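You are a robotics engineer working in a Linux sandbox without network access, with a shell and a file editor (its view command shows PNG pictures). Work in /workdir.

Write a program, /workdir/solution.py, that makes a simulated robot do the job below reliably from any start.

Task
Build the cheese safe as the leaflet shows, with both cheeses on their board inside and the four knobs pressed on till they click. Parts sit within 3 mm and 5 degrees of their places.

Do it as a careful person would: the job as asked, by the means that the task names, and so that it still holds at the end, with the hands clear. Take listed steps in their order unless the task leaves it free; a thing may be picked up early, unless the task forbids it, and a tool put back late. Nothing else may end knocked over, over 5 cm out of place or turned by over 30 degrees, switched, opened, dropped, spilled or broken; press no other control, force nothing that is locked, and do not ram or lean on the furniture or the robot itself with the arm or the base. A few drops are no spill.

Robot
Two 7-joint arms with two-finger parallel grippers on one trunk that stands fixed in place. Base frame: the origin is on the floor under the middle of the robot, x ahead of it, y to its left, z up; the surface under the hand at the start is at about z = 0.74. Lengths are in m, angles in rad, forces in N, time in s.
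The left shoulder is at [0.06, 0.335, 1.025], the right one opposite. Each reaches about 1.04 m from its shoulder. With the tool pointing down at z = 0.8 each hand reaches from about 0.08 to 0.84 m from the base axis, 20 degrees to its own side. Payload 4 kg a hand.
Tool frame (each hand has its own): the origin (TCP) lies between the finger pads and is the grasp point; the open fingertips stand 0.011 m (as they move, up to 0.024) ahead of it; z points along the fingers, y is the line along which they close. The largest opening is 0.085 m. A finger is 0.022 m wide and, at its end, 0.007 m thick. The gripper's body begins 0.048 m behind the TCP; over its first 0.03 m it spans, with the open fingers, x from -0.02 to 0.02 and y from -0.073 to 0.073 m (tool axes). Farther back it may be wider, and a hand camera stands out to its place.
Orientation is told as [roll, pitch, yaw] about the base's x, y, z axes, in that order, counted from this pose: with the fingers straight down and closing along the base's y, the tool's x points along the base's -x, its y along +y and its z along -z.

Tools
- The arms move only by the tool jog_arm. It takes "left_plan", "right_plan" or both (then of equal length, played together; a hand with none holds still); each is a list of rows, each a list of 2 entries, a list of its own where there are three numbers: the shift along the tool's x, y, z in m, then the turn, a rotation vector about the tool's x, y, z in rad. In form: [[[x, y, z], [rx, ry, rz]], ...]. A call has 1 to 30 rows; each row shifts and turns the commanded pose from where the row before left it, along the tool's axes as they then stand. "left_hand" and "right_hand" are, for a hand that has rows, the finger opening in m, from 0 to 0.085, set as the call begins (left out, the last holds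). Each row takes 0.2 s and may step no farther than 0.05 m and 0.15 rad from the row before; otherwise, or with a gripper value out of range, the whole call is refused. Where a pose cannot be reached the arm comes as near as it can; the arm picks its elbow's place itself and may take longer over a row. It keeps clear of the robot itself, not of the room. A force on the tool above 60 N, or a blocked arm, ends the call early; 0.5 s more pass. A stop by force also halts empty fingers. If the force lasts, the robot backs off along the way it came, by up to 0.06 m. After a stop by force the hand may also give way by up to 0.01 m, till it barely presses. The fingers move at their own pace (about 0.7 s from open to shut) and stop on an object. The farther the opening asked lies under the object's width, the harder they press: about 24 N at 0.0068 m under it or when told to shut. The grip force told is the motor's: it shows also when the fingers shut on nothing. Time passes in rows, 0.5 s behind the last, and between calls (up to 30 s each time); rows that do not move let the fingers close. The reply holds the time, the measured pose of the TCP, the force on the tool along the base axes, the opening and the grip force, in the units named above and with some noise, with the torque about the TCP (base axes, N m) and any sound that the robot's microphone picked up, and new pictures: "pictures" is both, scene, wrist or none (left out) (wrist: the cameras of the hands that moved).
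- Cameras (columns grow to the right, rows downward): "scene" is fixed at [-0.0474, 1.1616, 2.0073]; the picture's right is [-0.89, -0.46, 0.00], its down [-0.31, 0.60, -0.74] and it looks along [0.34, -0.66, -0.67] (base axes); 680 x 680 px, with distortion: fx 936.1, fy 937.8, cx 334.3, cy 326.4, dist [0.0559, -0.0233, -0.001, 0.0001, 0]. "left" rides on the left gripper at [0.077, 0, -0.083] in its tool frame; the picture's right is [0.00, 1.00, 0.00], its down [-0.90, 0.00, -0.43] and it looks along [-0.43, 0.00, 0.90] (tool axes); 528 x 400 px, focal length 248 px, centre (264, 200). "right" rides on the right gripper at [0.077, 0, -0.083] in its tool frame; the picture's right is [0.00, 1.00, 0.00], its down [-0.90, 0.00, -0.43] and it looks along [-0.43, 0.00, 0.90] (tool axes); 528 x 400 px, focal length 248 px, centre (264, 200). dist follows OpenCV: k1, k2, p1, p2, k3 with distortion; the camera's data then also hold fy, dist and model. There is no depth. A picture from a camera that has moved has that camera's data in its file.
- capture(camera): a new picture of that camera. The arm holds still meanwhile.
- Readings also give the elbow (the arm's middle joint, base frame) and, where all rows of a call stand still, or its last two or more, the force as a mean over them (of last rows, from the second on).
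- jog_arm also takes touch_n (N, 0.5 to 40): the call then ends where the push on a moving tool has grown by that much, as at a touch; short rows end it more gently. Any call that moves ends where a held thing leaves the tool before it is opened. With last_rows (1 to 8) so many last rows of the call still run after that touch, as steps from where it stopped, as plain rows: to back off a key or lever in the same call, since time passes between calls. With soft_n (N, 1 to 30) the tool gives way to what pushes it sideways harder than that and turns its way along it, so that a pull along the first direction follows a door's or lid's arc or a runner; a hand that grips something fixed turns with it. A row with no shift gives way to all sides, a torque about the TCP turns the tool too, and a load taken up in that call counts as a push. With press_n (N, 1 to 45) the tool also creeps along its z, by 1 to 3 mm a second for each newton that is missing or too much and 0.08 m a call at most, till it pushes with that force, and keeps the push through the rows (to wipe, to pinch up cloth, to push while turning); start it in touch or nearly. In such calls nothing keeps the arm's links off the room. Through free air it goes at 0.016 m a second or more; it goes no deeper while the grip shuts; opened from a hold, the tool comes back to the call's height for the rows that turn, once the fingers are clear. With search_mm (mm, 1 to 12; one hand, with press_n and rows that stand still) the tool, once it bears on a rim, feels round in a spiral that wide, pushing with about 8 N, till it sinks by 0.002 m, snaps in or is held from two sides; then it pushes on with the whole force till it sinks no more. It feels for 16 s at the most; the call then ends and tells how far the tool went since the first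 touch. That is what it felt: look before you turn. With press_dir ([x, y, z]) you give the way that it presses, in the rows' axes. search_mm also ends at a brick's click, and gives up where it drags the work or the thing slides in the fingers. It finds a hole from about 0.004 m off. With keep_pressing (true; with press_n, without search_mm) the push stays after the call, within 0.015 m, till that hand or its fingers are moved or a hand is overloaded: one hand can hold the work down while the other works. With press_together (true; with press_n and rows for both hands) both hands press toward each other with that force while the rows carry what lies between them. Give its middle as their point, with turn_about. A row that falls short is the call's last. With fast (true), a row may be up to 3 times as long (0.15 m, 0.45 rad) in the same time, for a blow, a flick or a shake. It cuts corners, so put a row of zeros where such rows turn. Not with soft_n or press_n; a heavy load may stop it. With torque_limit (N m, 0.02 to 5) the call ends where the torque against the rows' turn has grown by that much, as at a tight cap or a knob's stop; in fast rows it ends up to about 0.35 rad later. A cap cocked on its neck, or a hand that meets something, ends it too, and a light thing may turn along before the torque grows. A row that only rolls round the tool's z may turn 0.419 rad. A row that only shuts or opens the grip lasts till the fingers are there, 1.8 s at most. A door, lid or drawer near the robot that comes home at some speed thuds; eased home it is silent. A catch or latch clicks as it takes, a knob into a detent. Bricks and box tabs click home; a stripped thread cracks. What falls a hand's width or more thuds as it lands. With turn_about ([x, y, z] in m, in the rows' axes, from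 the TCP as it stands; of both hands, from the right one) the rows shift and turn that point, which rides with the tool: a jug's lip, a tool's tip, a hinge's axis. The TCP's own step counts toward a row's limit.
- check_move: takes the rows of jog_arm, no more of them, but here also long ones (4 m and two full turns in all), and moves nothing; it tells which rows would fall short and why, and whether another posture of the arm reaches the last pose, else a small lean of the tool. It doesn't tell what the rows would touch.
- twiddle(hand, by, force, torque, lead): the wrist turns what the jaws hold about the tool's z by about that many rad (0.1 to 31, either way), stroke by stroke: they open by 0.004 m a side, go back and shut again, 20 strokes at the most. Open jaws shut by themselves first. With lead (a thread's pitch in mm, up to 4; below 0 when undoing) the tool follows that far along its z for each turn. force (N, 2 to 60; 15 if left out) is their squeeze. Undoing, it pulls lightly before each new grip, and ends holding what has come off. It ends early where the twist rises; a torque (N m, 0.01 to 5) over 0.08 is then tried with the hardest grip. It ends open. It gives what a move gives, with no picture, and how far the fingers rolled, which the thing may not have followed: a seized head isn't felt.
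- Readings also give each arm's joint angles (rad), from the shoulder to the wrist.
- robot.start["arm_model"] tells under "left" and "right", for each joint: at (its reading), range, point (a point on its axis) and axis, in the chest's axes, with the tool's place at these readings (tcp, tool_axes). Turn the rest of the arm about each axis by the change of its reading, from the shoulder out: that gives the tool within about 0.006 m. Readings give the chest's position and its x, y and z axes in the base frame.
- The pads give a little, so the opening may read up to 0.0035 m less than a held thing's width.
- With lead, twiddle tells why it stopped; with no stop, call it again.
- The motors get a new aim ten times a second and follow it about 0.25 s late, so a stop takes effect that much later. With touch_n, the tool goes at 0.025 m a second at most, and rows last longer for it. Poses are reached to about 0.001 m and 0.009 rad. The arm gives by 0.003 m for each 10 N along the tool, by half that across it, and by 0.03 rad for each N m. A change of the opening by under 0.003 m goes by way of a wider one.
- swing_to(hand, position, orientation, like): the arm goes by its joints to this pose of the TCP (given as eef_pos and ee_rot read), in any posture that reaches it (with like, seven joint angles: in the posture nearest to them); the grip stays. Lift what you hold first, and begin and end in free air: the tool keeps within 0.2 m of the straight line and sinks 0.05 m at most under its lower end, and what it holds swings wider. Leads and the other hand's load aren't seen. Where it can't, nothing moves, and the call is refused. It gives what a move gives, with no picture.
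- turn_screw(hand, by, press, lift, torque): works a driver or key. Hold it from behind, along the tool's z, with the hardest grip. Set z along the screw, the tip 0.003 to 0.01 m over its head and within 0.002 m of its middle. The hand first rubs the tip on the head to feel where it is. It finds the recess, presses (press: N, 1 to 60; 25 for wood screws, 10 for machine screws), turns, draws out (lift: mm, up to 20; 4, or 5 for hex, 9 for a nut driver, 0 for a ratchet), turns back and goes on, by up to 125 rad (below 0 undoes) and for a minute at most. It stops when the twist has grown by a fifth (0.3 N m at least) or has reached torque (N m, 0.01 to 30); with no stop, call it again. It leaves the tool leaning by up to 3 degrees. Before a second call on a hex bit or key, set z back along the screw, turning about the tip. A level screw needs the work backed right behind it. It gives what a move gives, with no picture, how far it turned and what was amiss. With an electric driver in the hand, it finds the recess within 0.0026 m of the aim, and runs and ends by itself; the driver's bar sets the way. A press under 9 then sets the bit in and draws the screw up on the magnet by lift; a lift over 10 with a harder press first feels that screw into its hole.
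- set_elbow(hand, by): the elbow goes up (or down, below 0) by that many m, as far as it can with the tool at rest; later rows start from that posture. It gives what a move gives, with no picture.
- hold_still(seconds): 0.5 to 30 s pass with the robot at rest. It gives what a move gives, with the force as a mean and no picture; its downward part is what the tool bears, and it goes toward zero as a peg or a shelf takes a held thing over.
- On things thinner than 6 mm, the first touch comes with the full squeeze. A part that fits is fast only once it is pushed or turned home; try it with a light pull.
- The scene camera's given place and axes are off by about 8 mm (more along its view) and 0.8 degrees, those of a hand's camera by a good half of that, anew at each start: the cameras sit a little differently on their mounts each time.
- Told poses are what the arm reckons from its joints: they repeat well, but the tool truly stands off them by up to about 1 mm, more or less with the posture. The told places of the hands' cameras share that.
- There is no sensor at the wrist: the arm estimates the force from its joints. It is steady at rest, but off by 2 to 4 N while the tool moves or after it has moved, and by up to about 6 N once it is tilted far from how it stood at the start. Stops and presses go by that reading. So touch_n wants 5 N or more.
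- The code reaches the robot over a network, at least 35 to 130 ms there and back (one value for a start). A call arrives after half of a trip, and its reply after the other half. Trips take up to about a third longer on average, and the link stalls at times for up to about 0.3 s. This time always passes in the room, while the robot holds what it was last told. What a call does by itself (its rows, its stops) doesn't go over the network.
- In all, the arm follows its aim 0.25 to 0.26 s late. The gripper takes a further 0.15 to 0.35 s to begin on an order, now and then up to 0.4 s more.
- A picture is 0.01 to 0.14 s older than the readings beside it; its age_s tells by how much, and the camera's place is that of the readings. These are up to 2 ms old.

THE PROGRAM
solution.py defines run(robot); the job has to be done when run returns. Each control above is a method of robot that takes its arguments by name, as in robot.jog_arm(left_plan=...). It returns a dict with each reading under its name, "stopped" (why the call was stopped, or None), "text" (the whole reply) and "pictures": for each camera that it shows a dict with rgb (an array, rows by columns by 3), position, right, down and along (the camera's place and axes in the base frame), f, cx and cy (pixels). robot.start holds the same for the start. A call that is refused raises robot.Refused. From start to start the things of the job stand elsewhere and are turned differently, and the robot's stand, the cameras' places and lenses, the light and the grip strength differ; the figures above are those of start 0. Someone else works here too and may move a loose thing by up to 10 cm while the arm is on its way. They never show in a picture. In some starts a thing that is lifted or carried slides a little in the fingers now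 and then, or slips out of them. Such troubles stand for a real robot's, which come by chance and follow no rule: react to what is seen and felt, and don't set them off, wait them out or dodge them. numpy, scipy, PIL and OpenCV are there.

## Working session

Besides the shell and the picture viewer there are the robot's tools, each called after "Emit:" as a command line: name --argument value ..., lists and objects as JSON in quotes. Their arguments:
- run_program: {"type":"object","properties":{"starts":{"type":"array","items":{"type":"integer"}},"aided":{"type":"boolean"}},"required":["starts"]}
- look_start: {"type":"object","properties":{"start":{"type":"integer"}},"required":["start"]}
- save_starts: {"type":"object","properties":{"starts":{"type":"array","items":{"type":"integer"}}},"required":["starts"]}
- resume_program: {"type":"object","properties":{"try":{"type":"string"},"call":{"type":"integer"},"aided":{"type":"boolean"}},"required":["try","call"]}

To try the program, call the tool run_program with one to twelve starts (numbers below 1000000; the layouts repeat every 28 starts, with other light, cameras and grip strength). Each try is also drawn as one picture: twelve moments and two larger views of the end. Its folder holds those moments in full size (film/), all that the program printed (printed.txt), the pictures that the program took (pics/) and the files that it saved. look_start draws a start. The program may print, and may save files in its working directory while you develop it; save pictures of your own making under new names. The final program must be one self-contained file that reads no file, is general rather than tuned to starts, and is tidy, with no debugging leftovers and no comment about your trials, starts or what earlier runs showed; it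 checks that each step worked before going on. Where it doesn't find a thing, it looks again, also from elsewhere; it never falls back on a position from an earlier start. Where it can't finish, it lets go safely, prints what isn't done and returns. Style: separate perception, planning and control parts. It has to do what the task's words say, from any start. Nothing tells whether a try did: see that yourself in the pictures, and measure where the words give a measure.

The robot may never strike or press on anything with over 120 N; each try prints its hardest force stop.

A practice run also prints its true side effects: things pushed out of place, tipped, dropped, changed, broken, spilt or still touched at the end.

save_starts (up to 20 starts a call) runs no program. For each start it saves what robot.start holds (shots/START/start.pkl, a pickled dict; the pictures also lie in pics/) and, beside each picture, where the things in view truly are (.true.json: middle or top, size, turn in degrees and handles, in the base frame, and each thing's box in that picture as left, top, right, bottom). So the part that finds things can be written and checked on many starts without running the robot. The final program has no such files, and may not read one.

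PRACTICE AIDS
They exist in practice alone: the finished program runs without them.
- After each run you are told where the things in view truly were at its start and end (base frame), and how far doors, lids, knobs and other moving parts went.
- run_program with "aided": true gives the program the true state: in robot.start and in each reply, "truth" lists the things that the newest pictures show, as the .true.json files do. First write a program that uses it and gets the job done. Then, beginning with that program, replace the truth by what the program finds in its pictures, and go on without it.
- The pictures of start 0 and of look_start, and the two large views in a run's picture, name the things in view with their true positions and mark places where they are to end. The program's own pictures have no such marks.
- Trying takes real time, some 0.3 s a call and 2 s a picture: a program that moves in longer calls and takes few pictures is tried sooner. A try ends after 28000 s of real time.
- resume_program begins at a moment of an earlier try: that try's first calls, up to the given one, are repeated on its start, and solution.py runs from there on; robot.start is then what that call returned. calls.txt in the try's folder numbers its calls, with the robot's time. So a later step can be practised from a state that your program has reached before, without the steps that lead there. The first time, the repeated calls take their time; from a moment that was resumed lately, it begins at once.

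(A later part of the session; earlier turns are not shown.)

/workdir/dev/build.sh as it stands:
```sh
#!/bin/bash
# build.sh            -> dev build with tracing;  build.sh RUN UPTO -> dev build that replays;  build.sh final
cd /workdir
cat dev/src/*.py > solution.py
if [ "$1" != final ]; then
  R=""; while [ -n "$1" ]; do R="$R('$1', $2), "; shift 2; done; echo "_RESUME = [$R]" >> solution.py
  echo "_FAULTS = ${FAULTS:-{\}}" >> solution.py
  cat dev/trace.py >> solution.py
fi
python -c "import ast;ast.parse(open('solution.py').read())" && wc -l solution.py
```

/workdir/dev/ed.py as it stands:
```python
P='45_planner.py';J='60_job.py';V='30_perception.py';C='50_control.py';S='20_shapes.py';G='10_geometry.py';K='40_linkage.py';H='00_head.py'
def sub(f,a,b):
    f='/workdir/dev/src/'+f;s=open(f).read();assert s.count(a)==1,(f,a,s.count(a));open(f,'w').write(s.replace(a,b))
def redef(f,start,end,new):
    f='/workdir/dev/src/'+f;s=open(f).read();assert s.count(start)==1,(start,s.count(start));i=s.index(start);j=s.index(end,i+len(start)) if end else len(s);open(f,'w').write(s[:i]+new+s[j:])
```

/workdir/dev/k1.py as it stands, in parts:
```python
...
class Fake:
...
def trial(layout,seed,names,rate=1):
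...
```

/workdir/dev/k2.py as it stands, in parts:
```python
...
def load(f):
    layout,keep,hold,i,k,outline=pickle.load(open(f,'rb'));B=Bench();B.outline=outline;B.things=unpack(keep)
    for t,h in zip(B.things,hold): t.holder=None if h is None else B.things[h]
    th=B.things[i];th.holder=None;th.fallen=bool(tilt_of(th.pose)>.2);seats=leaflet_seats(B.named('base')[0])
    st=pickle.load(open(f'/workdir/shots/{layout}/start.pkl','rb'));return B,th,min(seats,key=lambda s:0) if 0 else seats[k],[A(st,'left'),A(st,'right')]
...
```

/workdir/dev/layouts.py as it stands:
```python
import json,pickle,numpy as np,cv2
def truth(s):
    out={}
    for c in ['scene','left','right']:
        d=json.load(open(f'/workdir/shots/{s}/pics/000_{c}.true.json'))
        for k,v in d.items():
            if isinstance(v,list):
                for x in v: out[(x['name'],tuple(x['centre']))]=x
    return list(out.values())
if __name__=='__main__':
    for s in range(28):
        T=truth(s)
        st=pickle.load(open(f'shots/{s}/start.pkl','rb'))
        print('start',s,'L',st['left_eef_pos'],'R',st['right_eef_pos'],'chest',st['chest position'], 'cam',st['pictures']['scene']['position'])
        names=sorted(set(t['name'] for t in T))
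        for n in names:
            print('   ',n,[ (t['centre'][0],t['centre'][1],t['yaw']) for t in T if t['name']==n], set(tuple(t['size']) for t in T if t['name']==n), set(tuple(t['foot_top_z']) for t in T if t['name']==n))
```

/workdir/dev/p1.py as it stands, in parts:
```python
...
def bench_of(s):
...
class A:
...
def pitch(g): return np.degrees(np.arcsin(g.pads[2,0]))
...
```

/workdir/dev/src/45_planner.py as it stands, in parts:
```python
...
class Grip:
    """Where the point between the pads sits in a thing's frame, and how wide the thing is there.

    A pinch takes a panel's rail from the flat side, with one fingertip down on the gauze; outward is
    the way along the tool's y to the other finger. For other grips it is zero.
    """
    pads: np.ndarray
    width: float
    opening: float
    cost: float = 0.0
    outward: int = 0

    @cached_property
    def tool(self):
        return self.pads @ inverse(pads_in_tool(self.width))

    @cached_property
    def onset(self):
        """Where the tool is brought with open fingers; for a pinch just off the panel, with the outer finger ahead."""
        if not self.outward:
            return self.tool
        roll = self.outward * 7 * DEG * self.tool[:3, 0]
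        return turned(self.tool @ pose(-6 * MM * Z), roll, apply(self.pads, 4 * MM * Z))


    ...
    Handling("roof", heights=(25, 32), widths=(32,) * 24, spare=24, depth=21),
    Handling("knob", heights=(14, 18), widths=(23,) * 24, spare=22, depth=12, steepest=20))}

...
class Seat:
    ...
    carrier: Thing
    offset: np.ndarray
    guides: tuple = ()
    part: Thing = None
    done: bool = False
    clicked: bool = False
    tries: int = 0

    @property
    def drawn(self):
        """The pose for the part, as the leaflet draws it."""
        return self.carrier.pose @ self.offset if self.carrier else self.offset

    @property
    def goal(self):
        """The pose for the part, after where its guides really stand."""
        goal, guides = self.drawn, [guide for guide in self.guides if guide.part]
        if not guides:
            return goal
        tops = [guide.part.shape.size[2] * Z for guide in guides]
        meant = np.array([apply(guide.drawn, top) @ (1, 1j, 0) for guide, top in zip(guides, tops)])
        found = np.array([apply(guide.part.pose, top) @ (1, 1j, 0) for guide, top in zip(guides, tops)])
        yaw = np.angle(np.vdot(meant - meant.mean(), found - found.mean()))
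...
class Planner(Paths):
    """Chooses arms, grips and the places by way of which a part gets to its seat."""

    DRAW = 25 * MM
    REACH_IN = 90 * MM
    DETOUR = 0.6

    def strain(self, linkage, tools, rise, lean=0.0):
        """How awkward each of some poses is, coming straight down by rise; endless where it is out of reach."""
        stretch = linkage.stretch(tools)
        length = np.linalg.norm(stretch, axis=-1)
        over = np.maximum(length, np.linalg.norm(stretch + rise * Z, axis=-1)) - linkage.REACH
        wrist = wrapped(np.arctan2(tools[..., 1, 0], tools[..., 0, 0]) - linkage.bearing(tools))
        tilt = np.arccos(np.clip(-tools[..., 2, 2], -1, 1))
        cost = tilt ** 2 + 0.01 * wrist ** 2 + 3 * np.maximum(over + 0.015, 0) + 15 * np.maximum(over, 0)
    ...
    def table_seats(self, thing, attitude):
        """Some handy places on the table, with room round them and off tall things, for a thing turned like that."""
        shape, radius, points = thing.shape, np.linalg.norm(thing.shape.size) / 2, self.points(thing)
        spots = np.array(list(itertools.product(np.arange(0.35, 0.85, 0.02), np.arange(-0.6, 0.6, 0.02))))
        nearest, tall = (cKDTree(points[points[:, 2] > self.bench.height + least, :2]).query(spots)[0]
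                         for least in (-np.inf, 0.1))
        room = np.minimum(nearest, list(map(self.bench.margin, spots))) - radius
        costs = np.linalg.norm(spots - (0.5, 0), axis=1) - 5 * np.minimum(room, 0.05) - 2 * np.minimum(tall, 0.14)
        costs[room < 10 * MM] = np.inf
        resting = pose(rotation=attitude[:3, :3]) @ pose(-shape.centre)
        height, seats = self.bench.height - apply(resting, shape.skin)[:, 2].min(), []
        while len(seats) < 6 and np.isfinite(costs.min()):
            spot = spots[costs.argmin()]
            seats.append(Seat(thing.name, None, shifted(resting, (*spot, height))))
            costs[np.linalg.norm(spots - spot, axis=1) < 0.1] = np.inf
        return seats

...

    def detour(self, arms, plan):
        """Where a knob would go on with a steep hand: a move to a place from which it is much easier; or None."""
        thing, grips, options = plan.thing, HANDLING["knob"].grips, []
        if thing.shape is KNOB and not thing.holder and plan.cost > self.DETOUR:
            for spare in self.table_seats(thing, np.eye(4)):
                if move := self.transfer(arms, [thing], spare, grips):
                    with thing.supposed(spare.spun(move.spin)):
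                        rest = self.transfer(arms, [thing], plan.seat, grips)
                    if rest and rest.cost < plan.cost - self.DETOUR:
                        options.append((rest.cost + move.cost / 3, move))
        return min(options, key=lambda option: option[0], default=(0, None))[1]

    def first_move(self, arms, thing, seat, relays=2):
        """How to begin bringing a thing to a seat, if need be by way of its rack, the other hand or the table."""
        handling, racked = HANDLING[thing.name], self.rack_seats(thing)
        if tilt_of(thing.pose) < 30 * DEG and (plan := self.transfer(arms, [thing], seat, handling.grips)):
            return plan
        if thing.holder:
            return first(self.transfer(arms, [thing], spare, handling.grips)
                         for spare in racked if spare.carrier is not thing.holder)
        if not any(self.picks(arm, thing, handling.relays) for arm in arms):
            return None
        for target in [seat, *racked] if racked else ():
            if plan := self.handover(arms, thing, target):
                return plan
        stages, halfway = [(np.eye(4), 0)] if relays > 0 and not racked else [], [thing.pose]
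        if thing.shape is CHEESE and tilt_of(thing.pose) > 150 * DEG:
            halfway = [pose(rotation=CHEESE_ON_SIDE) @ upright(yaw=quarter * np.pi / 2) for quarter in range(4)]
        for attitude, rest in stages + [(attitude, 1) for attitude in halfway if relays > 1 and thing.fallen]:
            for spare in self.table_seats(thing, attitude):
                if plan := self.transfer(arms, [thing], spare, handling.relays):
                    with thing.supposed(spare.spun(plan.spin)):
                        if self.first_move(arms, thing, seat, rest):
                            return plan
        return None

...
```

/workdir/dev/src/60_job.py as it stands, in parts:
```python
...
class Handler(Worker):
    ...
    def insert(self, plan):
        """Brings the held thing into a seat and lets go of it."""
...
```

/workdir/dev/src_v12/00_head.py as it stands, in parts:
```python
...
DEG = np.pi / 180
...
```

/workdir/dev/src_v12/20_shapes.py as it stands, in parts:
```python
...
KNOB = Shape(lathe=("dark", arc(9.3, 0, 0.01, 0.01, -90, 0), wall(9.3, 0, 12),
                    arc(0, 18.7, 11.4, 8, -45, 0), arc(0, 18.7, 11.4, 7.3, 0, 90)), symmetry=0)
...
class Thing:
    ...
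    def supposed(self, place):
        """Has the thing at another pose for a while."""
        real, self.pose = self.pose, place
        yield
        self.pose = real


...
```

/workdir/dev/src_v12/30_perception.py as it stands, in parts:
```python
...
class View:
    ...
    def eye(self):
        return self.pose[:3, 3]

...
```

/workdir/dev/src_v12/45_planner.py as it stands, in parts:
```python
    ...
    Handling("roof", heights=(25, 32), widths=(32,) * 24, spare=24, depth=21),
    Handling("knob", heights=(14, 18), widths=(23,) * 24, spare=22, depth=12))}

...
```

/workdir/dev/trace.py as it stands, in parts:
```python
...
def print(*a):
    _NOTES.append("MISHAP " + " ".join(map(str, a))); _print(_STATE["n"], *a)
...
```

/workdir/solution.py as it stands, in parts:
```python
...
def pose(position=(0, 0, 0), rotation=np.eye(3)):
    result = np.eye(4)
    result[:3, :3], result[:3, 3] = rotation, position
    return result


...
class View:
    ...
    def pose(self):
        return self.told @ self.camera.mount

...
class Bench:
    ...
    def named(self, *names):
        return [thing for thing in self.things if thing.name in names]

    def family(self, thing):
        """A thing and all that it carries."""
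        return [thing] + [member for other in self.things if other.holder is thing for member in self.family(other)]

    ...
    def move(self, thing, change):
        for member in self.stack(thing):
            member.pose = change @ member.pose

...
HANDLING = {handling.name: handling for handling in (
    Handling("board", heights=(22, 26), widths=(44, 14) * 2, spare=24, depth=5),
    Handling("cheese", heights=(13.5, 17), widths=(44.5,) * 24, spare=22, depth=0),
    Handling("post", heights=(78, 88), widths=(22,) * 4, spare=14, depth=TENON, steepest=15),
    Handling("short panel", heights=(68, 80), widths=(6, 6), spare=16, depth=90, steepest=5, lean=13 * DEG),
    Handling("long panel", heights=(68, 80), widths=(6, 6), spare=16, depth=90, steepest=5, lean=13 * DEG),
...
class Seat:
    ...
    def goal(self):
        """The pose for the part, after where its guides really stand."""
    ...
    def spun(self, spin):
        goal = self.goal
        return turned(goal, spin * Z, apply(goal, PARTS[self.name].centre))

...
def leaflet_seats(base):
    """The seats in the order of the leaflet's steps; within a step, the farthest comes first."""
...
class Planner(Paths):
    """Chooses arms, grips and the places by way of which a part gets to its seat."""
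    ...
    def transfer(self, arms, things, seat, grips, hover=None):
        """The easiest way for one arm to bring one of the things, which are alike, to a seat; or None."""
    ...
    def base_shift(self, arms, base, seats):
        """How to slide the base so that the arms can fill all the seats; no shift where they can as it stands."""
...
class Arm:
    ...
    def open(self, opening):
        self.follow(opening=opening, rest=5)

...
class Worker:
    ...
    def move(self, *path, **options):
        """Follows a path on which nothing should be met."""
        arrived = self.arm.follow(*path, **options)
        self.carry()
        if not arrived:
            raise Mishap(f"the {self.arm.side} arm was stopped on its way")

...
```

```bash
cd /workdir/dev; head -20 lib.py; cat > kd.py <<'E'
from p1 import *
def go(s):
    st=pickle.load(open(f'/workdir/shots/{s}/start.pkl','rb'));arms=[A(st,'left'),A(st,'right')];B=bench_of(s);P=Planner(B);base=B.named('base')[0];out=[];t0=time.time()
    seats=leaflet_seats(base)
    for seat in seats:
        G=HANDLING[seat.name].grips
        if seat is seats[1]:
            sh=P.base_shift(arms,base,seats[1:]);B.move(base,pose(sh));out.append(str((sh[:2]*1e3).round()) if sh.any() else '')
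        free=[t for t in B.named(seat.name) if t not in B.family(base)]
        if not free: continue
        th=free[0]
        if seat.name=='knob':
            T=P.transfer(arms,free,seat,G)
            if T is None: out.append('NONE')
            else:
                th=T.thing;o=f'{T.arm.side[0]}{pitch(T.grip):.0f}/{T.cost:.1f}';t1=time.time();D=P.detour(arms,T)
                if D:
                    th.pose=D.seat.spun(D.spin);T=P.transfer(arms,free,seat,G);th=T.thing
                    o=f'[{o} => {D.arm.side[0]}{pitch(D.grip):.0f} {D.seat.goal[:2,3].round(2)} {T.arm.side[0]}{pitch(T.grip):.0f}/{T.cost:.1f} {time.time()-t1:.0f}s]'
                out.append(o)
        th.pose=seat.goal;th.holder=base;seat.part=th
    print(s,*out,flush=True)
for s in map(int,sys.argv[1:]): go(s)
E
./build.sh final >/dev/null; cp /workdir/solution.py /tmp/new_final.py; cat src_v12/*.py | diff - /workdir/solution.py | wc -l; export OMP_NUM_THREADS=1; (python kd.py $(seq 0 13) > /tmp/a1.txt 2>&1 &  python kd.py $(seq 14 27) > /tmp/a2.txt 2>&1; wait); cat /tmp/a1.txt /tmp/a2.txt
```

```text
import glob,time
from util import *
from layouts import truth
exec(compile(''.join(open(f).read() for f in sorted(glob.glob('/workdir/dev/src/*.py'))),'/tmp/src.py','exec'))
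open('/tmp/src.py','w').write(''.join(open(f).read() for f in sorted(glob.glob('/workdir/dev/src/*.py'))))
RUNS=['010_start35','010_start47','010_start52']+[f'011_start{n}' for n in (29,33,39,43,45,48,51,54)]
def tool_of(o,side): return pose(o[side+'_eef_pos'],Rotation.from_euler('xyz',o[side+'_ee_rot']).as_matrix()@np.diag([-1.,1,-1]))
def views_of(S,cams=None):
    cams=cams or {'left':Camera(),'right':Camera()}
    return [View(s['pic'],cams[s['side']],tool_of(s['out'],s['side']),s['out'][s['side']+'_width']) for s in S],cams
def draw(view,things,others=(),scale=2,crop=None,gamma=0.7):
    im=cv2.resize((255*(view.rgb/255)**gamma).astype(np.uint8),None,fx=scale,fy=scale,interpolation=cv2.INTER_CUBIC)
    e=Edges(view,things,others,3)
    if len(e.points):
        _,tr=e.nearest(np.zeros(len(e.points)),0.8);uv=view.project(e.points)
        for u,t in zip(uv,tr): cv2.circle(im,tuple(np.round(((u+.5)*scale-.5)*16).astype(int).tolist()),12,(0,255,255) if t>.4 else (255,0,255),-1,cv2.LINE_AA,4)
        if crop:
            c=np.clip(((uv.min(0)+uv.max(0))/2).astype(int),crop,view.size-crop);im=im[(c[1]-crop)*scale:(c[1]+crop)*scale,(c[0]-crop)*scale:(c[0]+crop)*scale]
    return im
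PANELS={100:PARTS['short panel'],148:PARTS['long panel']}
68
0  l10/0.3 l0/0.1 l15/0.4
1 [-58. -16.] r0/0.1 r0/0.1 r0/0.2 l15/0.4
2  r0/0.1 l10/0.3 l20/0.6
3  r0/0.1 r5/0.2 l15/0.4
4  l0/0.1 l5/0.2 l5/0.2
5  r0/0.1 l0/0.1 l0/0.1 l0/0.1
6  l5/0.2 l20/0.6 [l-35/1.2 => l-35 [0.41 0.16] l0/0.1 30s]
7  r0/0.1 r-5/0.2 r20/0.5 l5/0.2
8  r15/0.4 [l-35/1.3 => l0 [ 0.45 -0.06] r0/0.1 15s] l10/0.3
9  l5/0.2 r15/0.4 l0/0.1
10  l15/0.4 l20/0.5 l10/0.2
11  r0/0.1 l0/0.1 l0/0.2 r-5/0.4
12  l10/0.3 r10/0.3 l0/0.1
13  r15/0.4 l15/0.4 l0/0.1
14  l0/0.2 l5/0.2 l10/0.2
15  l5/0.2 l15/0.4 l0/0.1 l20/0.5
16  r10/0.3 l10/0.3 l10/0.3
17 [-77. -21.] r10/0.3 r15/0.4 l15/0.4 l0/0.2
18  [l25/0.9 => l0 [ 0.45 -0.1 ] r5/0.2 10s] l10/0.3 l10/0.3
19  r5/0.2 l0/0.1 l10/0.3 l0/0.1
20  [r-25/0.8 => l10 [ 0.41 -0.06] r0/0.1 12s] l5/0.2 [l-25/0.8 => l15 [ 0.41 -0.06] r0/0.1 15s] l20/0.5
21  r5/0.2 l10/0.3 l15/0.4
22  r5/0.2 l10/0.3 l0/0.1
23  r5/0.2 l0/0.1 l0/0.2 l0/0.1
24 [-126.  -34.] [l-35/1.2 => l0 [0.65 0.04] r0/0.1 8s] l15/0.4 l15/0.4 [l-40/1.3 => l-40 [0.53 0.22] l0/0.1 18s]
25  r0/0.1 r5/0.2 l0/0.1
26  r10/0.3 l15/0.4 l10/0.3 [l-25/0.8 => l-25 [0.51 0.26] l0/0.1 16s]
27  l10/0.3 l15/0.4 l0/0.1
```

```bash
cd /workdir/dev; cat > e1.py <<'E'
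from ed import *
sub(P,''', depth=12, steepest=20))}''',''', depth=12))}''')
sub(P,'''    DETOUR = 0.6
''','')
redef(P,'    def detour(self','    def first_move','''    def detour(self, arms, plan):
        """Where a knob would go on with a steep hand: a move to a place from which it needn't; or None."""
        thing, grips, options = plan.thing, HANDLING["knob"].grips, []
        if thing.shape is KNOB and not thing.holder and plan.grip.steep:
            for spare in self.table_seats(thing, np.eye(4)):
                if move := self.transfer(arms, [thing], spare, grips):
                    with thing.supposed(spare.spun(move.spin)):
                        rest = self.transfer(arms, [thing], plan.seat, grips)
                    if rest and not rest.grip.steep:
                        options.append((rest.cost + move.cost / 3, move))
        return min(options, key=lambda option: option[0], default=(0, None))[1]

''')
sub(P,'''    @cached_property
    def onset(self):''','''    @property
    def steep(self):
        """Whether the hand leans so far on an upright thing that its camera sees little of the seat."""
        return -self.pads[2, 2] < np.cos(22 * DEG)

    @cached_property
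    def onset(self):''')
sub(P,'''        room = np.minimum(nearest, list(map(self.bench.margin, spots))) - radius
        costs = np.linalg.norm(spots - (0.5, 0), axis=1) - 5 * np.minimum(room, 0.05) - 2 * np.minimum(tall, 0.14)
''','''        margins = np.array(list(map(self.bench.margin, spots)))
        room, air = np.minimum(nearest, margins) - radius, np.minimum(tall, margins + 0.04)
        costs = np.linalg.norm(spots - (0.5, 0), axis=1) - 5 * np.minimum(room, 0.05) - 2 * np.minimum(air, 0.14)
''')
E
python e1.py; python lint.py; awk 'length>120' src/*.py; export OMP_NUM_THREADS=1; (python kd.py 6 8 18 2 > /tmp/a1.txt 2>&1 &  python kd.py 20 24 26 17 > /tmp/a2.txt 2>&1; wait); cat /tmp/a1.txt /tmp/a2.txt; mkdir -p /tmp/fail; (timeout 500 python k1.py knob,cheese 7 17 1 24 > /tmp/a1.txt 2>&1 &  timeout 500 python k1.py knob,cheese 8 19 6 20 > /tmp/a2.txt 2>&1; wait); cat /tmp/a1.txt /tmp/a2.txt
```

```text
unused ['_']
undefined set()
6  l5/0.2 l20/0.6 [l30/0.9 => l30 [0.61 0.2 ] l0/0.1 17s]
8  r15/0.4 [l35/1.1 => l0 [ 0.45 -0.06] r0/0.1 8s] l10/0.3
18  [l25/0.7 => l0 [ 0.45 -0.1 ] r5/0.2 7s] l10/0.3 l10/0.3
2  r0/0.1 l10/0.3 l20/0.6
20  [r25/0.7 => l10 [0.57 0.06] r0/0.1 9s] l5/0.2 [l25/0.6 => l15 [0.57 0.06] r0/0.1 9s] l20/0.5
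24 [-126.  -34.] [l30/0.9 => l0 [0.65 0.04] r0/0.1 5s] l15/0.4 l15/0.4 [l35/1.0 => l35 [0.65 0.04] r0/0.1 13s]
26  r10/0.3 l15/0.4 l10/0.3 [l25/0.7 => l25 [0.67 0.18] l0/0.1 13s]
17 [-77. -21.] r10/0.3 r15/0.4 l15/0.4 l0/0.2
cheese 6 / 6 steps [0 0 1 5]
knob 12 / 12 steps [ 0  0 10  2]
6 806 cheese [ 0.77 -0.45] yaw 154 t106 OK ['the cheese needs a closer look', '+', '+'] ['RELABEL'] 5s
20 820 knob [0.75 0.05] yaw -144 t83 OK ['+', '+'] ['HIT jog roof'] 10s
cheese 6 / 6 steps [0 0 2 4]
knob 12 / 12 steps [0 2 7 3]
```

```bash
cd /workdir/dev; export OMP_NUM_THREADS=1; cat > /tmp/hit.py <<'E'
import sys;sys.path.insert(0,'/workdir/dev')
from k1 import *
old=Fake.note
def note(s,t):
    if 'HIT' in t: print(t,[f.name+':'+str(f.lineno) for f in traceback.extract_stack()[3:-3]],s.aim['left'][:3,3].round(3),s.aim['right'][:3,3].round(3),s.w)
    old(s,t)
Fake.note=note
trial(20,820,['knob','cheese'])
E
python /tmp/hit.py 2>&1 | cut -c1-330 | head
```

```text
HIT jog roof ['use:2103', 'park:2094', 'rise:2089', 'lift:2033', 'follow:2015', 'call:1972'] [0.36 0.56 1.08] [ 0.584 -0.163  0.883] {'left': 0.0575, 'right': 0.0665}
20 820 knob [0.75 0.05] yaw -144 t83 OK ['+', '+'] ['HIT jog roof'] 13s
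```

```bash
cd /workdir
FAULTS='{"random":[1,0,12,16]}' dev/build.sh; tail -3 solution.py
```

```text
2858 solution.py
        _pickle.dump(t.log, open('log.pkl', 'wb')); _pickle.dump(_FITS, open('fits.pkl', 'wb'))
        open('notes.txt', 'w').write('\n'.join(_NOTES) + '\n')
        print('calls', t.n, 'real %.0f cpu %.0f' % (_time.time() - t0, _time.process_time() - c0))
```

Emit:
run_program --starts '[270,272,276,278,286,288,297,298,300,304,306,316]' --aided true

```text
start 270: the program ran to its end; ended at 1378 s after 388 calls; force stops 0; side effects: none; picture: runs/041_start270/film.png
truly, at the start (base frame, m): cheese safe base middle [0.677, -0.069, 0.757], turned -88.0 degrees; corner post middle [0.52, 0.288, 0.811], turned -79.0 degrees; corner post middle [0.529, 0.239, 0.811], turned -79.0 degrees; corner post middle [0.539, 0.19, 0.811], turned -79.0 degrees; corner post middle [0.548, 0.141, 0.811], turned -79.0 degrees; short gauze panel middle [0.625, -0.283, 0.792], turned -95.0 degrees; short gauze panel middle [0.665, -0.286, 0.792], turned -95.0 degrees; long gauze panel middle [0.705, -0.29, 0.792], turned -95.0 degrees; long gauze panel middle [0.745, -0.293, 0.792], turned -95.0 degrees; cheese board middle [0.498, -0.229, 0.758], turned -33.0 degrees; small goat cheese middle [0.623, -0.456, 0.755], turned 47.0 degrees; small goat cheese middle [0.834, -0.409, 0.755], turned 145.0 degrees; cheese safe roof middle [0.756, 0.147, 0.761], turned 174.0 degrees; wooden knob middle [0.578, 0.463, 0.753], turned 2.0 degrees; wooden knob middle [0.612, 0.324, 0.753], turned 10.0 degrees; wooden knob middle [0.705, 0.266, 0.753], turned 32.0 degrees
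truly, at the end (base frame, m): cheese safe base middle [0.677, -0.069, 0.757], turned -88.0 degrees; corner post middle [0.619, 0.009, 0.816], turned -89.0 degrees; corner post middle [0.624, -0.151, 0.816], turned 2.0 degrees; long gauze panel middle [0.622, -0.071, 0.813], turned -88.0 degrees; cheese safe roof middle [0.678, -0.069, 0.88], turned 92.0 degrees; wooden knob middle [0.736, -0.147, 0.882], turned -86.0 degrees; wooden knob middle [0.731, 0.013, 0.882], turned 11.0 degrees; wooden knob middle [0.624, -0.151, 0.882], turned -125.0 degrees; wooden knob middle [0.619, 0.009, 0.882], turned 147.0 degrees
278 the knob fell out of the fingers; looking again
345 the knob needs a closer look; looking again
388 the cheese safe is built
388 calls 388 real 1735 cpu 247

start 272: the program ran to its end; ended at 1585 s after 446 calls; force stops 0; side effects: none; picture: runs/041_start272/film.png
truly, at the start (base frame, m): cheese safe base middle [0.6, -0.193, 0.757], turned -62.0 degrees; corner post middle [0.469, 0.157, 0.811], turned -89.0 degrees; corner post middle [0.47, 0.107, 0.811], turned -89.0 degrees; corner post middle [0.471, 0.057, 0.811], turned -89.0 degrees; corner post middle [0.471, 0.007, 0.811], turned -89.0 degrees; short gauze panel middle [0.571, -0.474, 0.792], turned -75.0 degrees; short gauze panel middle [0.609, -0.464, 0.792], turned -75.0 degrees; long gauze panel middle [0.648, -0.454, 0.792], turned -75.0 degrees; long gauze panel middle [0.687, -0.444, 0.792], turned -75.0 degrees; cheese board middle [0.475, -0.564, 0.758], turned 92.0 degrees; small goat cheese middle [0.712, -0.612, 0.755], turned -73.0 degrees; small goat cheese middle [0.611, -0.688, 0.755], turned 35.0 degrees; cheese safe roof middle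 [0.593, 0.077, 0.761], turned -93.0 degrees; wooden knob middle [0.841, 0.304, 0.753], turned -89.0 degrees; wooden knob middle [0.779, 0.102, 0.753], turned -40.0 degrees; wooden knob middle [0.843, 0.117, 0.753], turned 100.0 degrees
truly, at the end (base frame, m): cheese safe base middle [0.6, -0.193, 0.757], turned -62.0 degrees; corner post middle [0.687, -0.237, 0.817], turned 118.0 degrees; corner post middle [0.612, -0.096, 0.816], turned -152.0 degrees; corner post middle [0.513, -0.149, 0.817], turned -62.0 degrees; corner post middle [0.588, -0.29, 0.816], turned 28.0 degrees; short gauze panel middle [0.638, -0.263, 0.813], turned 28.0 degrees; short gauze panel middle [0.562, -0.123, 0.813], turned 28.0 degrees; long gauze panel middle [0.649, -0.166, 0.813], turned -62.0 degrees; long gauze panel middle [0.551, -0.22, 0.813], turned -62.0 degrees; cheese board middle [0.6, -0.194, 0.787], turned 118.0 degrees; small goat cheese middle [0.584, -0.164, 0.793], turned -120.0 degrees; cheese safe roof middle [0.599, -0.193, 0.88], turned -62.0 degrees; wooden knob middle [0.612, -0.096, 0.882], turned -167.0 degrees; wooden knob middle [0.687, -0.237, 0.882], turned -72.0 degrees; wooden knob middle [0.588, -0.29, 0.882], turned 21.0 degrees; wooden knob middle [0.513, -0.149, 0.882], turned -122.0 degrees
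258 the knob fell out of the fingers; looking again
289 the knob fell out of the fingers; looking again
360 the knob doesn't click on; trying again
372 the knob didn't click; looking again
446 the cheese safe is built
446 calls 446 real 2238 cpu 450

start 276: the program ran to its end; ended at 1187 s after 365 calls; force stops 0; side effects: none; picture: runs/041_start276/film.png
truly, at the start (base frame, m): cheese safe base middle [0.748, -0.147, 0.757], turned -170.0 degrees; corner post middle [0.558, 0.106, 0.811], turned -108.0 degrees; corner post middle [0.543, 0.058, 0.811], turned -108.0 degrees; corner post middle [0.528, 0.011, 0.811], turned -108.0 degrees; corner post middle [0.513, -0.037, 0.811], turned -108.0 degrees; short gauze panel middle [0.628, -0.361, 0.792], turned -115.0 degrees; short gauze panel middle [0.665, -0.378, 0.792], turned -115.0 degrees; long gauze panel middle [0.701, -0.395, 0.792], turned -115.0 degrees; long gauze panel middle [0.737, -0.413, 0.792], turned -115.0 degrees; cheese board middle [0.551, -0.164, 0.758], turned -70.0 degrees; small goat cheese middle [0.529, -0.424, 0.755], turned -52.0 degrees; small goat cheese middle [0.729, -0.595, 0.755], turned 171.0 degrees; cheese safe roof middle [0.736, 0.121, 0.761], turned 97.0 degrees; wooden knob middle [0.927, 0.076, 0.753], turned -50.0 degrees; wooden knob middle [0.789, 0.297, 0.753], turned -97.0 degrees; wooden knob middle [0.748, 0.305, 0.753], turned 89.0 degrees
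truly, at the end (base frame, m): cheese safe base middle [0.622, -0.179, 0.757], turned -170.0 degrees; corner post middle [0.691, -0.11, 0.816], turned -170.0 degrees; corner post middle [0.534, -0.138, 0.817], turned -80.0 degrees; corner post middle [0.553, -0.248, 0.816], turned 10.0 degrees; short gauze panel middle [0.544, -0.193, 0.813], turned -80.0 degrees; long gauze panel middle [0.631, -0.235, 0.813], turned -170.0 degrees; long gauze panel middle [0.612, -0.125, 0.813], turned -170.0 degrees; cheese safe roof middle [0.622, -0.18, 0.88], turned 10.0 degrees; wooden knob middle [0.534, -0.138, 0.882], turned -129.0 degrees; wooden knob middle [0.553, -0.248, 0.882], turned -175.0 degrees; wooden knob middle [0.691, -0.11, 0.882], turned 45.0 degrees; wooden knob middle [0.71, -0.221, 0.882], turned 10.0 degrees
272 the knob fell out of the fingers; looking again
365 the cheese safe is built
365 calls 365 real 1874 cpu 331

start 278: the program ran to its end; ended at 1338 s after 397 calls; force stops 0; side effects: none; picture: runs/041_start278/film.png
truly, at the start (base frame, m): cheese safe base middle [0.629, -0.154, 0.757], turned -178.0 degrees; corner post middle [0.459, 0.173, 0.811], turned -65.0 degrees; corner post middle [0.48, 0.128, 0.811], turned -65.0 degrees; corner post middle [0.502, 0.082, 0.811], turned -65.0 degrees; corner post middle [0.523, 0.037, 0.811], turned -65.0 degrees; short gauze panel middle [0.643, -0.344, 0.792], turned -110.0 degrees; short gauze panel middle [0.68, -0.357, 0.792], turned -110.0 degrees; long gauze panel middle [0.718, -0.371, 0.792], turned -110.0 degrees; long gauze panel middle [0.756, -0.385, 0.792], turned -110.0 degrees; cheese board middle [0.509, -0.411, 0.758], turned -32.0 degrees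; small goat cheese middle [0.636, -0.534, 0.755], turned 43.0 degrees; small goat cheese middle [0.919, -0.537, 0.755], turned -139.0 degrees; cheese safe roof middle [0.711, 0.142, 0.761], turned -149.0 degrees; wooden knob middle [0.596, 0.304, 0.753], turned -3.0 degrees; wooden knob middle [0.524, 0.268, 0.753], turned -39.0 degrees; wooden knob middle [0.738, 0.372, 0.753], turned 26.0 degrees
truly, at the end (base frame, m): cheese safe base middle [0.629, -0.154, 0.757], turned -178.0 degrees; corner post middle [0.708, -0.095, 0.816], turned -178.0 degrees; corner post middle [0.548, -0.1, 0.817], turned -89.0 degrees; corner post middle [0.551, -0.213, 0.816], turned 2.0 degrees; long gauze panel middle [0.632, -0.21, 0.813], turned -178.0 degrees; long gauze panel middle [0.628, -0.098, 0.813], turned -178.0 degrees; cheese board middle [0.63, -0.154, 0.787], turned 2.0 degrees; small goat cheese middle [0.664, -0.153, 0.793], turned 90.0 degrees; cheese safe roof middle [0.63, -0.155, 0.88], turned -178.0 degrees; wooden knob middle [0.708, -0.095, 0.882], turned -5.0 degrees; wooden knob middle [0.711, -0.208, 0.882], turned -172.0 degrees; wooden knob middle [0.551, -0.213, 0.882], turned -62.0 degrees; wooden knob middle [0.548, -0.1, 0.882], turned 26.0 degrees
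244 the knob fell out of the fingers; looking again
291 the knob fell out of the fingers; looking again
397 the cheese safe is built
397 calls 397 real 1968 cpu 359

start 286: the program ran to its end; ended at 1029 s after 317 calls; force stops 0; side effects: none; picture: runs/041_start286/film.png
truly, at the start (base frame, m): cheese safe base middle [0.582, -0.146, 0.757], turned 83.0 degrees; corner post middle [0.517, 0.218, 0.811], turned -95.0 degrees; corner post middle [0.512, 0.168, 0.811], turned -95.0 degrees; corner post middle [0.508, 0.119, 0.811], turned -95.0 degrees; corner post middle [0.503, 0.069, 0.811], turned -95.0 degrees; short gauze panel middle [0.602, -0.371, 0.792], turned -90.0 degrees; short gauze panel middle [0.642, -0.371, 0.792], turned -90.0 degrees; long gauze panel middle [0.682, -0.371, 0.792], turned -90.0 degrees; long gauze panel middle [0.722, -0.371, 0.792], turned -90.0 degrees; cheese board middle [0.475, -0.372, 0.758], turned -126.0 degrees; small goat cheese middle [0.613, -0.597, 0.755], turned 148.0 degrees; small goat cheese middle [0.828, -0.538, 0.755], turned -100.0 degrees; cheese safe roof middle [0.656, 0.199, 0.761], turned 102.0 degrees; wooden knob middle [0.78, 0.345, 0.753], turned 114.0 degrees; wooden knob middle [0.792, 0.111, 0.753], turned 47.0 degrees; wooden knob middle [0.917, 0.113, 0.753], turned 70.0 degrees
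truly, at the end (base frame, m): cheese safe base middle [0.582, -0.146, 0.757], turned 83.0 degrees; corner post middle [0.537, -0.061, 0.816], turned -97.0 degrees; corner post middle [0.517, -0.219, 0.817], turned -7.0 degrees; short gauze panel middle [0.573, -0.225, 0.813], turned -7.0 degrees; long gauze panel middle [0.527, -0.14, 0.813], turned 83.0 degrees; cheese board middle [0.583, -0.147, 0.787], turned -97.0 degrees; small goat cheese middle [0.587, -0.112, 0.793], turned -114.0 degrees; cheese safe roof middle [0.583, -0.147, 0.88], turned 83.0 degrees; wooden knob middle [0.629, -0.232, 0.882], turned 63.0 degrees; wooden knob middle [0.537, -0.061, 0.882], turned 40.0 degrees; wooden knob middle [0.517, -0.219, 0.882], turned 3.0 degrees; wooden knob middle [0.648, -0.074, 0.882], turned 97.0 degrees
236 the knob fell out of the fingers; looking again
317 the cheese safe is built
317 calls 317 real 1759 cpu 292

start 288: the program ran to its end; ended at 1421 s after 417 calls; force stops 0; side effects: none; picture: runs/041_start288/film.png
truly, at the start (base frame, m): cheese safe base middle [0.673, -0.156, 0.757], turned -91.0 degrees; corner post middle [0.525, 0.181, 0.811], turned -105.0 degrees; corner post middle [0.513, 0.133, 0.811], turned -105.0 degrees; corner post middle [0.5, 0.085, 0.811], turned -105.0 degrees; corner post middle [0.487, 0.036, 0.811], turned -105.0 degrees; short gauze panel middle [0.604, -0.41, 0.792], turned -82.0 degrees; short gauze panel middle [0.644, -0.405, 0.792], turned -82.0 degrees; long gauze panel middle [0.683, -0.399, 0.792], turned -82.0 degrees; long gauze panel middle [0.723, -0.394, 0.792], turned -82.0 degrees; cheese board middle [0.495, -0.381, 0.758], turned -49.0 degrees; small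 goat cheese middle [0.503, -0.559, 0.755], turned -130.0 degrees; small goat cheese middle [0.76, -0.574, 0.755], turned -43.0 degrees; cheese safe roof middle [0.699, 0.084, 0.761], turned 86.0 degrees; wooden knob middle [0.618, 0.243, 0.753], turned -179.0 degrees; wooden knob middle [0.815, 0.19, 0.753], turned -3.0 degrees; wooden knob middle [0.744, 0.318, 0.753], turned 67.0 degrees
truly, at the end (base frame, m): cheese safe base middle [0.673, -0.156, 0.757], turned -91.0 degrees; corner post middle [0.73, -0.076, 0.816], turned 179.0 degrees; corner post middle [0.729, -0.236, 0.816], turned 90.0 degrees; corner post middle [0.618, -0.076, 0.816], turned -91.0 degrees; corner post middle [0.617, -0.235, 0.816], turned -1.0 degrees; short gauze panel middle [0.675, -0.076, 0.813], turned -1.0 degrees; short gauze panel middle [0.673, -0.236, 0.813], turned 0.0 degrees; long gauze panel middle [0.729, -0.156, 0.813], turned -90.0 degrees; long gauze panel middle [0.618, -0.156, 0.813], turned 90.0 degrees; cheese board middle [0.674, -0.156, 0.787], turned -91.0 degrees; small goat cheese middle [0.673, -0.121, 0.793], turned -25.0 degrees; small goat cheese middle [0.674, -0.189, 0.793], turned 47.0 degrees; cheese safe roof middle [0.674, -0.155, 0.88], turned 90.0 degrees; wooden knob middle [0.73, -0.076, 0.882], turned 136.0 degrees; wooden knob middle [0.729, -0.236, 0.882], turned -49.0 degrees; wooden knob middle [0.617, -0.235, 0.882], turned -24.0 degrees
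199 the long panel caught on a post; trying again
209 the long panel caught on a post; trying again
265 the knob fell out of the fingers; looking again
417 the cheese safe is built
417 calls 417 real 2181 cpu 433

start 297: the program ran to its end; ended at 881 s after 295 calls; force stops 0; side effects: none; picture: runs/041_start297/film.png
truly, at the start (base frame, m): cheese safe base middle [0.709, -0.176, 0.757], turned 4.0 degrees; corner post middle [0.534, 0.129, 0.811], turned -90.0 degrees; corner post middle [0.534, 0.079, 0.811], turned -90.0 degrees; corner post middle [0.534, 0.029, 0.811], turned -90.0 degrees; corner post middle [0.534, -0.021, 0.811], turned -90.0 degrees; short gauze panel middle [0.62, -0.427, 0.792], turned -77.0 degrees; short gauze panel middle [0.659, -0.419, 0.792], turned -77.0 degrees; long gauze panel middle [0.698, -0.41, 0.792], turned -77.0 degrees; long gauze panel middle [0.737, -0.401, 0.792], turned -77.0 degrees; cheese board middle [0.528, -0.163, 0.758], turned 91.0 degrees; small goat cheese middle [0.737, -0.567, 0.755], turned -57.0 degrees; small goat cheese middle [0.831, -0.529, 0.755], turned -38.0 degrees; cheese safe roof middle [0.665, 0.074, 0.761], turned -93.0 degrees; wooden knob middle [0.76, 0.272, 0.753], turned -99.0 degrees; wooden knob middle [0.568, 0.216, 0.753], turned 15.0 degrees; wooden knob middle [0.785, -0.023, 0.753], turned -2.0 degrees
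truly, at the end (base frame, m): cheese safe base middle [0.633, -0.195, 0.757], turned 4.0 degrees; corner post middle [0.709, -0.133, 0.816], turned -175.0 degrees; corner post middle [0.55, -0.146, 0.817], turned -86.0 degrees; corner post middle [0.558, -0.258, 0.816], turned 5.0 degrees; short gauze panel middle [0.553, -0.202, 0.813], turned 94.0 degrees; long gauze panel middle [0.638, -0.251, 0.813], turned 4.0 degrees; cheese safe roof middle [0.634, -0.196, 0.88], turned -176.0 degrees; wooden knob middle [0.55, -0.146, 0.882], turned 175.0 degrees; wooden knob middle [0.717, -0.245, 0.882], turned -10.0 degrees; wooden knob middle [0.709, -0.133, 0.882], turned -89.0 degrees; wooden knob middle [0.558, -0.258, 0.882], turned -51.0 degrees
241 the knob fell out of the fingers; looking again
295 the cheese safe is built
295 calls 295 real 1036 cpu 133

start 298: the program ran to its end; ended at 1118 s after 338 calls; force stops 0; side effects: none; picture: runs/041_start298/film.png
truly, at the start (base frame, m): cheese safe base middle [0.677, -0.068, 0.757], turned -88.0 degrees; corner post middle [0.52, 0.288, 0.811], turned -79.0 degrees; corner post middle [0.529, 0.239, 0.811], turned -79.0 degrees; corner post middle [0.539, 0.19, 0.811], turned -79.0 degrees; corner post middle [0.548, 0.141, 0.811], turned -79.0 degrees; short gauze panel middle [0.625, -0.283, 0.792], turned -95.0 degrees; short gauze panel middle [0.665, -0.286, 0.792], turned -95.0 degrees; long gauze panel middle [0.705, -0.289, 0.792], turned -95.0 degrees; long gauze panel middle [0.745, -0.293, 0.792], turned -95.0 degrees; cheese board middle [0.498, -0.229, 0.758], turned -33.0 degrees; small goat cheese middle [0.623, -0.456, 0.755], turned 47.0 degrees; small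 goat cheese middle [0.834, -0.409, 0.755], turned 145.0 degrees; cheese safe roof middle [0.756, 0.148, 0.761], turned 174.0 degrees; wooden knob middle [0.578, 0.463, 0.753], turned 2.0 degrees; wooden knob middle [0.612, 0.324, 0.753], turned 10.0 degrees; wooden knob middle [0.705, 0.266, 0.753], turned 32.0 degrees
truly, at the end (base frame, m): cheese safe base middle [0.677, -0.068, 0.757], turned -88.0 degrees; corner post middle [0.619, 0.009, 0.817], turned -87.0 degrees; corner post middle [0.625, -0.151, 0.816], turned 2.0 degrees; long gauze panel middle [0.622, -0.071, 0.813], turned -88.0 degrees; cheese safe roof middle [0.678, -0.069, 0.88], turned 92.0 degrees; wooden knob middle [0.731, 0.014, 0.882], turned 138.0 degrees; wooden knob middle [0.736, -0.146, 0.882], turned -47.0 degrees; wooden knob middle [0.625, -0.151, 0.882], turned 34.0 degrees; wooden knob middle [0.619, 0.009, 0.882], turned -154.0 degrees
262 the knob fell out of the fingers; looking again
338 the cheese safe is built
338 calls 338 real 1468 cpu 201

start 300: the program ran to its end; ended at 1139 s after 345 calls; force stops 0; side effects: none; picture: runs/041_start300/film.png
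truly, at the start (base frame, m): cheese safe base middle [0.6, -0.193, 0.757], turned -62.0 degrees; corner post middle [0.469, 0.157, 0.811], turned -89.0 degrees; corner post middle [0.47, 0.107, 0.811], turned -89.0 degrees; corner post middle [0.471, 0.057, 0.811], turned -89.0 degrees; corner post middle [0.471, 0.007, 0.811], turned -89.0 degrees; short gauze panel middle [0.571, -0.474, 0.792], turned -75.0 degrees; short gauze panel middle [0.609, -0.464, 0.792], turned -75.0 degrees; long gauze panel middle [0.648, -0.454, 0.792], turned -75.0 degrees; long gauze panel middle [0.687, -0.444, 0.792], turned -75.0 degrees; cheese board middle [0.475, -0.564, 0.758], turned 92.0 degrees; small goat cheese middle [0.712, -0.612, 0.755], turned -73.0 degrees; small goat cheese middle [0.611, -0.688, 0.755], turned 35.0 degrees; cheese safe roof middle [0.593, 0.077, 0.761], turned -93.0 degrees; wooden knob middle [0.841, 0.304, 0.753], turned -89.0 degrees; wooden knob middle [0.779, 0.102, 0.753], turned -40.0 degrees; wooden knob middle [0.843, 0.117, 0.753], turned 100.0 degrees
truly, at the end (base frame, m): cheese safe base middle [0.6, -0.193, 0.757], turned -62.0 degrees; corner post middle [0.611, -0.097, 0.816], turned -152.0 degrees; corner post middle [0.513, -0.149, 0.816], turned -62.0 degrees; corner post middle [0.588, -0.29, 0.816], turned 28.0 degrees; short gauze panel middle [0.562, -0.123, 0.813], turned 28.0 degrees; long gauze panel middle [0.551, -0.22, 0.813], turned -62.0 degrees; cheese board middle [0.6, -0.193, 0.787], turned 118.0 degrees; small goat cheese middle [0.584, -0.164, 0.793], turned -74.0 degrees; cheese safe roof middle [0.6, -0.193, 0.88], turned -62.0 degrees; wooden knob middle [0.588, -0.29, 0.882], turned -149.0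 degrees; wooden knob middle [0.687, -0.237, 0.882], turned -132.0 degrees; wooden knob middle [0.513, -0.149, 0.882], turned 84.0 degrees; wooden knob middle [0.611, -0.097, 0.882], turned 112.0 degrees; panel holder middle [0.629, -0.459, 0.754], turned -75.0 degrees
266 the knob fell out of the fingers; looking again
295 the knob isn't where it was; looking again
345 the cheese safe is built
345 calls 345 real 1793 cpu 285

start 304: the program ran to its end; ended at 2026 s after 527 calls; force stops 0; side effects: none; picture: runs/041_start304/film.png
truly, at the start (base frame, m): cheese safe base middle [0.748, -0.147, 0.757], turned -170.0 degrees; corner post middle [0.558, 0.106, 0.811], turned -108.0 degrees; corner post middle [0.543, 0.058, 0.811], turned -108.0 degrees; corner post middle [0.528, 0.011, 0.811], turned -108.0 degrees; corner post middle [0.513, -0.037, 0.811], turned -108.0 degrees; short gauze panel middle [0.628, -0.361, 0.792], turned -115.0 degrees; short gauze panel middle [0.665, -0.378, 0.792], turned -115.0 degrees; long gauze panel middle [0.701, -0.395, 0.792], turned -115.0 degrees; long gauze panel middle [0.737, -0.413, 0.792], turned -115.0 degrees; cheese board middle [0.551, -0.164, 0.758], turned -70.0 degrees; small goat cheese middle [0.529, -0.424, 0.755], turned -52.0 degrees; small goat cheese middle [0.729, -0.595, 0.755], turned 171.0 degrees; cheese safe roof middle [0.736, 0.121, 0.761], turned 97.0 degrees; wooden knob middle [0.927, 0.076, 0.753], turned -50.0 degrees; wooden knob middle [0.789, 0.297, 0.753], turned -97.0 degrees; wooden knob middle [0.748, 0.305, 0.753], turned 89.0 degrees
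truly, at the end (base frame, m): cheese safe base middle [0.622, -0.179, 0.757], turned -170.0 degrees; corner post middle [0.711, -0.22, 0.817], turned 100.0 degrees; corner post middle [0.533, -0.138, 0.817], turned -79.0 degrees; corner post middle [0.553, -0.249, 0.816], turned 10.0 degrees; short gauze panel middle [0.544, -0.194, 0.813], turned -80.0 degrees; long gauze panel middle [0.633, -0.234, 0.813], turned -169.0 degrees; cheese board middle [0.621, -0.181, 0.787], turned 10.0 degrees; cheese safe roof middle [0.622, -0.18, 0.88], turned 10.0 degrees; wooden knob middle [0.553, -0.249, 0.882], turned -99.0 degrees; wooden knob middle [0.691, -0.11, 0.882], turned -118.0 degrees; wooden knob middle [0.534, -0.138, 0.882], turned 130.0 degrees; wooden knob middle [0.711, -0.22, 0.882], turned 11.0 degrees
265 the knob fell out of the fingers; looking again
330 no knob can be brought to its place; looking again
340 no knob can be brought to its place; looking again
352 no knob can be brought to its place; looking again
364 no knob can be brought to its place; looking again
394 no knob can be brought to its place; looking again
406 no knob can be brought to its place; looking again
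418 no knob can be brought to its place; looking again
430 no knob can be brought to its place; looking again
460 no knob can be brought to its place; looking again
486 the knob needs a closer look; looking again
527 the cheese safe is built
527 calls 527 real 2318 cpu 388

start 306: the program ran to its end; ended at 1078 s after 341 calls; force stops 0; side effects: none; picture: runs/041_start306/film.png
truly, at the start (base frame, m): cheese safe base middle [0.629, -0.154, 0.757], turned -178.0 degrees; corner post middle [0.459, 0.173, 0.811], turned -65.0 degrees; corner post middle [0.48, 0.128, 0.811], turned -65.0 degrees; corner post middle [0.502, 0.082, 0.811], turned -65.0 degrees; corner post middle [0.523, 0.037, 0.811], turned -65.0 degrees; short gauze panel middle [0.643, -0.344, 0.792], turned -110.0 degrees; short gauze panel middle [0.68, -0.357, 0.792], turned -110.0 degrees; long gauze panel middle [0.718, -0.371, 0.792], turned -110.0 degrees; long gauze panel middle [0.756, -0.385, 0.792], turned -110.0 degrees; cheese board middle [0.509, -0.411, 0.758], turned -32.0 degrees; small goat cheese middle [0.636, -0.534, 0.755], turned 43.0 degrees; small goat cheese middle [0.919, -0.537, 0.755], turned -139.0 degrees; cheese safe roof middle [0.711, 0.142, 0.761], turned -149.0 degrees; wooden knob middle [0.596, 0.304, 0.753], turned -3.0 degrees; wooden knob middle [0.524, 0.268, 0.753], turned -39.0 degrees; wooden knob middle [0.738, 0.372, 0.753], turned 26.0 degrees
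truly, at the end (base frame, m): cheese safe base middle [0.629, -0.154, 0.757], turned -178.0 degrees; corner post middle [0.548, -0.101, 0.817], turned -88.0 degrees; corner post middle [0.551, -0.212, 0.816], turned 2.0 degrees; short gauze panel middle [0.549, -0.157, 0.813], turned -88.0 degrees; long gauze panel middle [0.631, -0.21, 0.813], turned -178.0 degrees; cheese safe roof middle [0.63, -0.154, 0.88], turned -178.0 degrees; wooden knob middle [0.707, -0.095, 0.882], turned -31.0 degrees; wooden knob middle [0.711, -0.207, 0.882], turned -67.0 degrees; wooden knob middle [0.551, -0.212, 0.882], turned 37.0 degrees; wooden knob middle [0.548, -0.101, 0.882], turned 56.0 degrees
257 the knob fell out of the fingers; looking again
341 the cheese safe is built
341 calls 341 real 1663 cpu 265

start 316: the program ran to its end; ended at 1205 s after 364 calls; force stops 0; side effects: none; picture: runs/041_start316/film.png
truly, at the start (base frame, m): cheese safe base middle [0.673, -0.156, 0.757], turned -91.0 degrees; corner post middle [0.525, 0.181, 0.811], turned -105.0 degrees; corner post middle [0.513, 0.133, 0.811], turned -105.0 degrees; corner post middle [0.5, 0.085, 0.811], turned -105.0 degrees; corner post middle [0.487, 0.036, 0.811], turned -105.0 degrees; short gauze panel middle [0.604, -0.41, 0.792], turned -82.0 degrees; short gauze panel middle [0.644, -0.405, 0.792], turned -82.0 degrees; long gauze panel middle [0.683, -0.399, 0.792], turned -82.0 degrees; long gauze panel middle [0.723, -0.394, 0.792], turned -82.0 degrees; cheese board middle [0.495, -0.381, 0.758], turned -49.0 degrees; small goat cheese middle [0.503, -0.559, 0.755], turned -130.0 degrees; small goat cheese middle [0.76, -0.574, 0.755], turned -43.0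 degrees; cheese safe roof middle [0.699, 0.084, 0.761], turned 86.0 degrees; wooden knob middle [0.618, 0.243, 0.753], turned -179.0 degrees; wooden knob middle [0.815, 0.19, 0.753], turned -3.0 degrees; wooden knob middle [0.744, 0.318, 0.753], turned 67.0 degrees
truly, at the end (base frame, m): cheese safe base middle [0.673, -0.156, 0.757], turned -91.0 degrees; corner post middle [0.729, -0.237, 0.816], turned 90.0 degrees; corner post middle [0.618, -0.076, 0.816], turned -91.0 degrees; corner post middle [0.617, -0.236, 0.817], turned 0.0 degrees; short gauze panel middle [0.674, -0.236, 0.813], turned 0.0 degrees; long gauze panel middle [0.729, -0.156, 0.813], turned -90.0 degrees; long gauze panel middle [0.618, -0.156, 0.813], turned 90.0 degrees; cheese board middle [0.675, -0.156, 0.787], turned -91.0 degrees; small goat cheese middle [0.675, -0.121, 0.793], turned -40.0 degrees; small goat cheese middle [0.675, -0.189, 0.793], turned 47.0 degrees; cheese safe roof middle [0.674, -0.156, 0.88], turned 90.0 degrees; wooden knob middle [0.73, -0.077, 0.882], turned 136.0 degrees; wooden knob middle [0.729, -0.237, 0.882], turned -18.0 degrees; wooden knob middle [0.618, -0.076, 0.882], turned 51.0 degrees; wooden knob middle [0.617, -0.236, 0.882], turned -179.0 degrees
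248 the knob fell out of the fingers; looking again
282 the knob needs a closer look; looking again
364 the cheese safe is built
364 calls 364 real 1858 cpu 280
```

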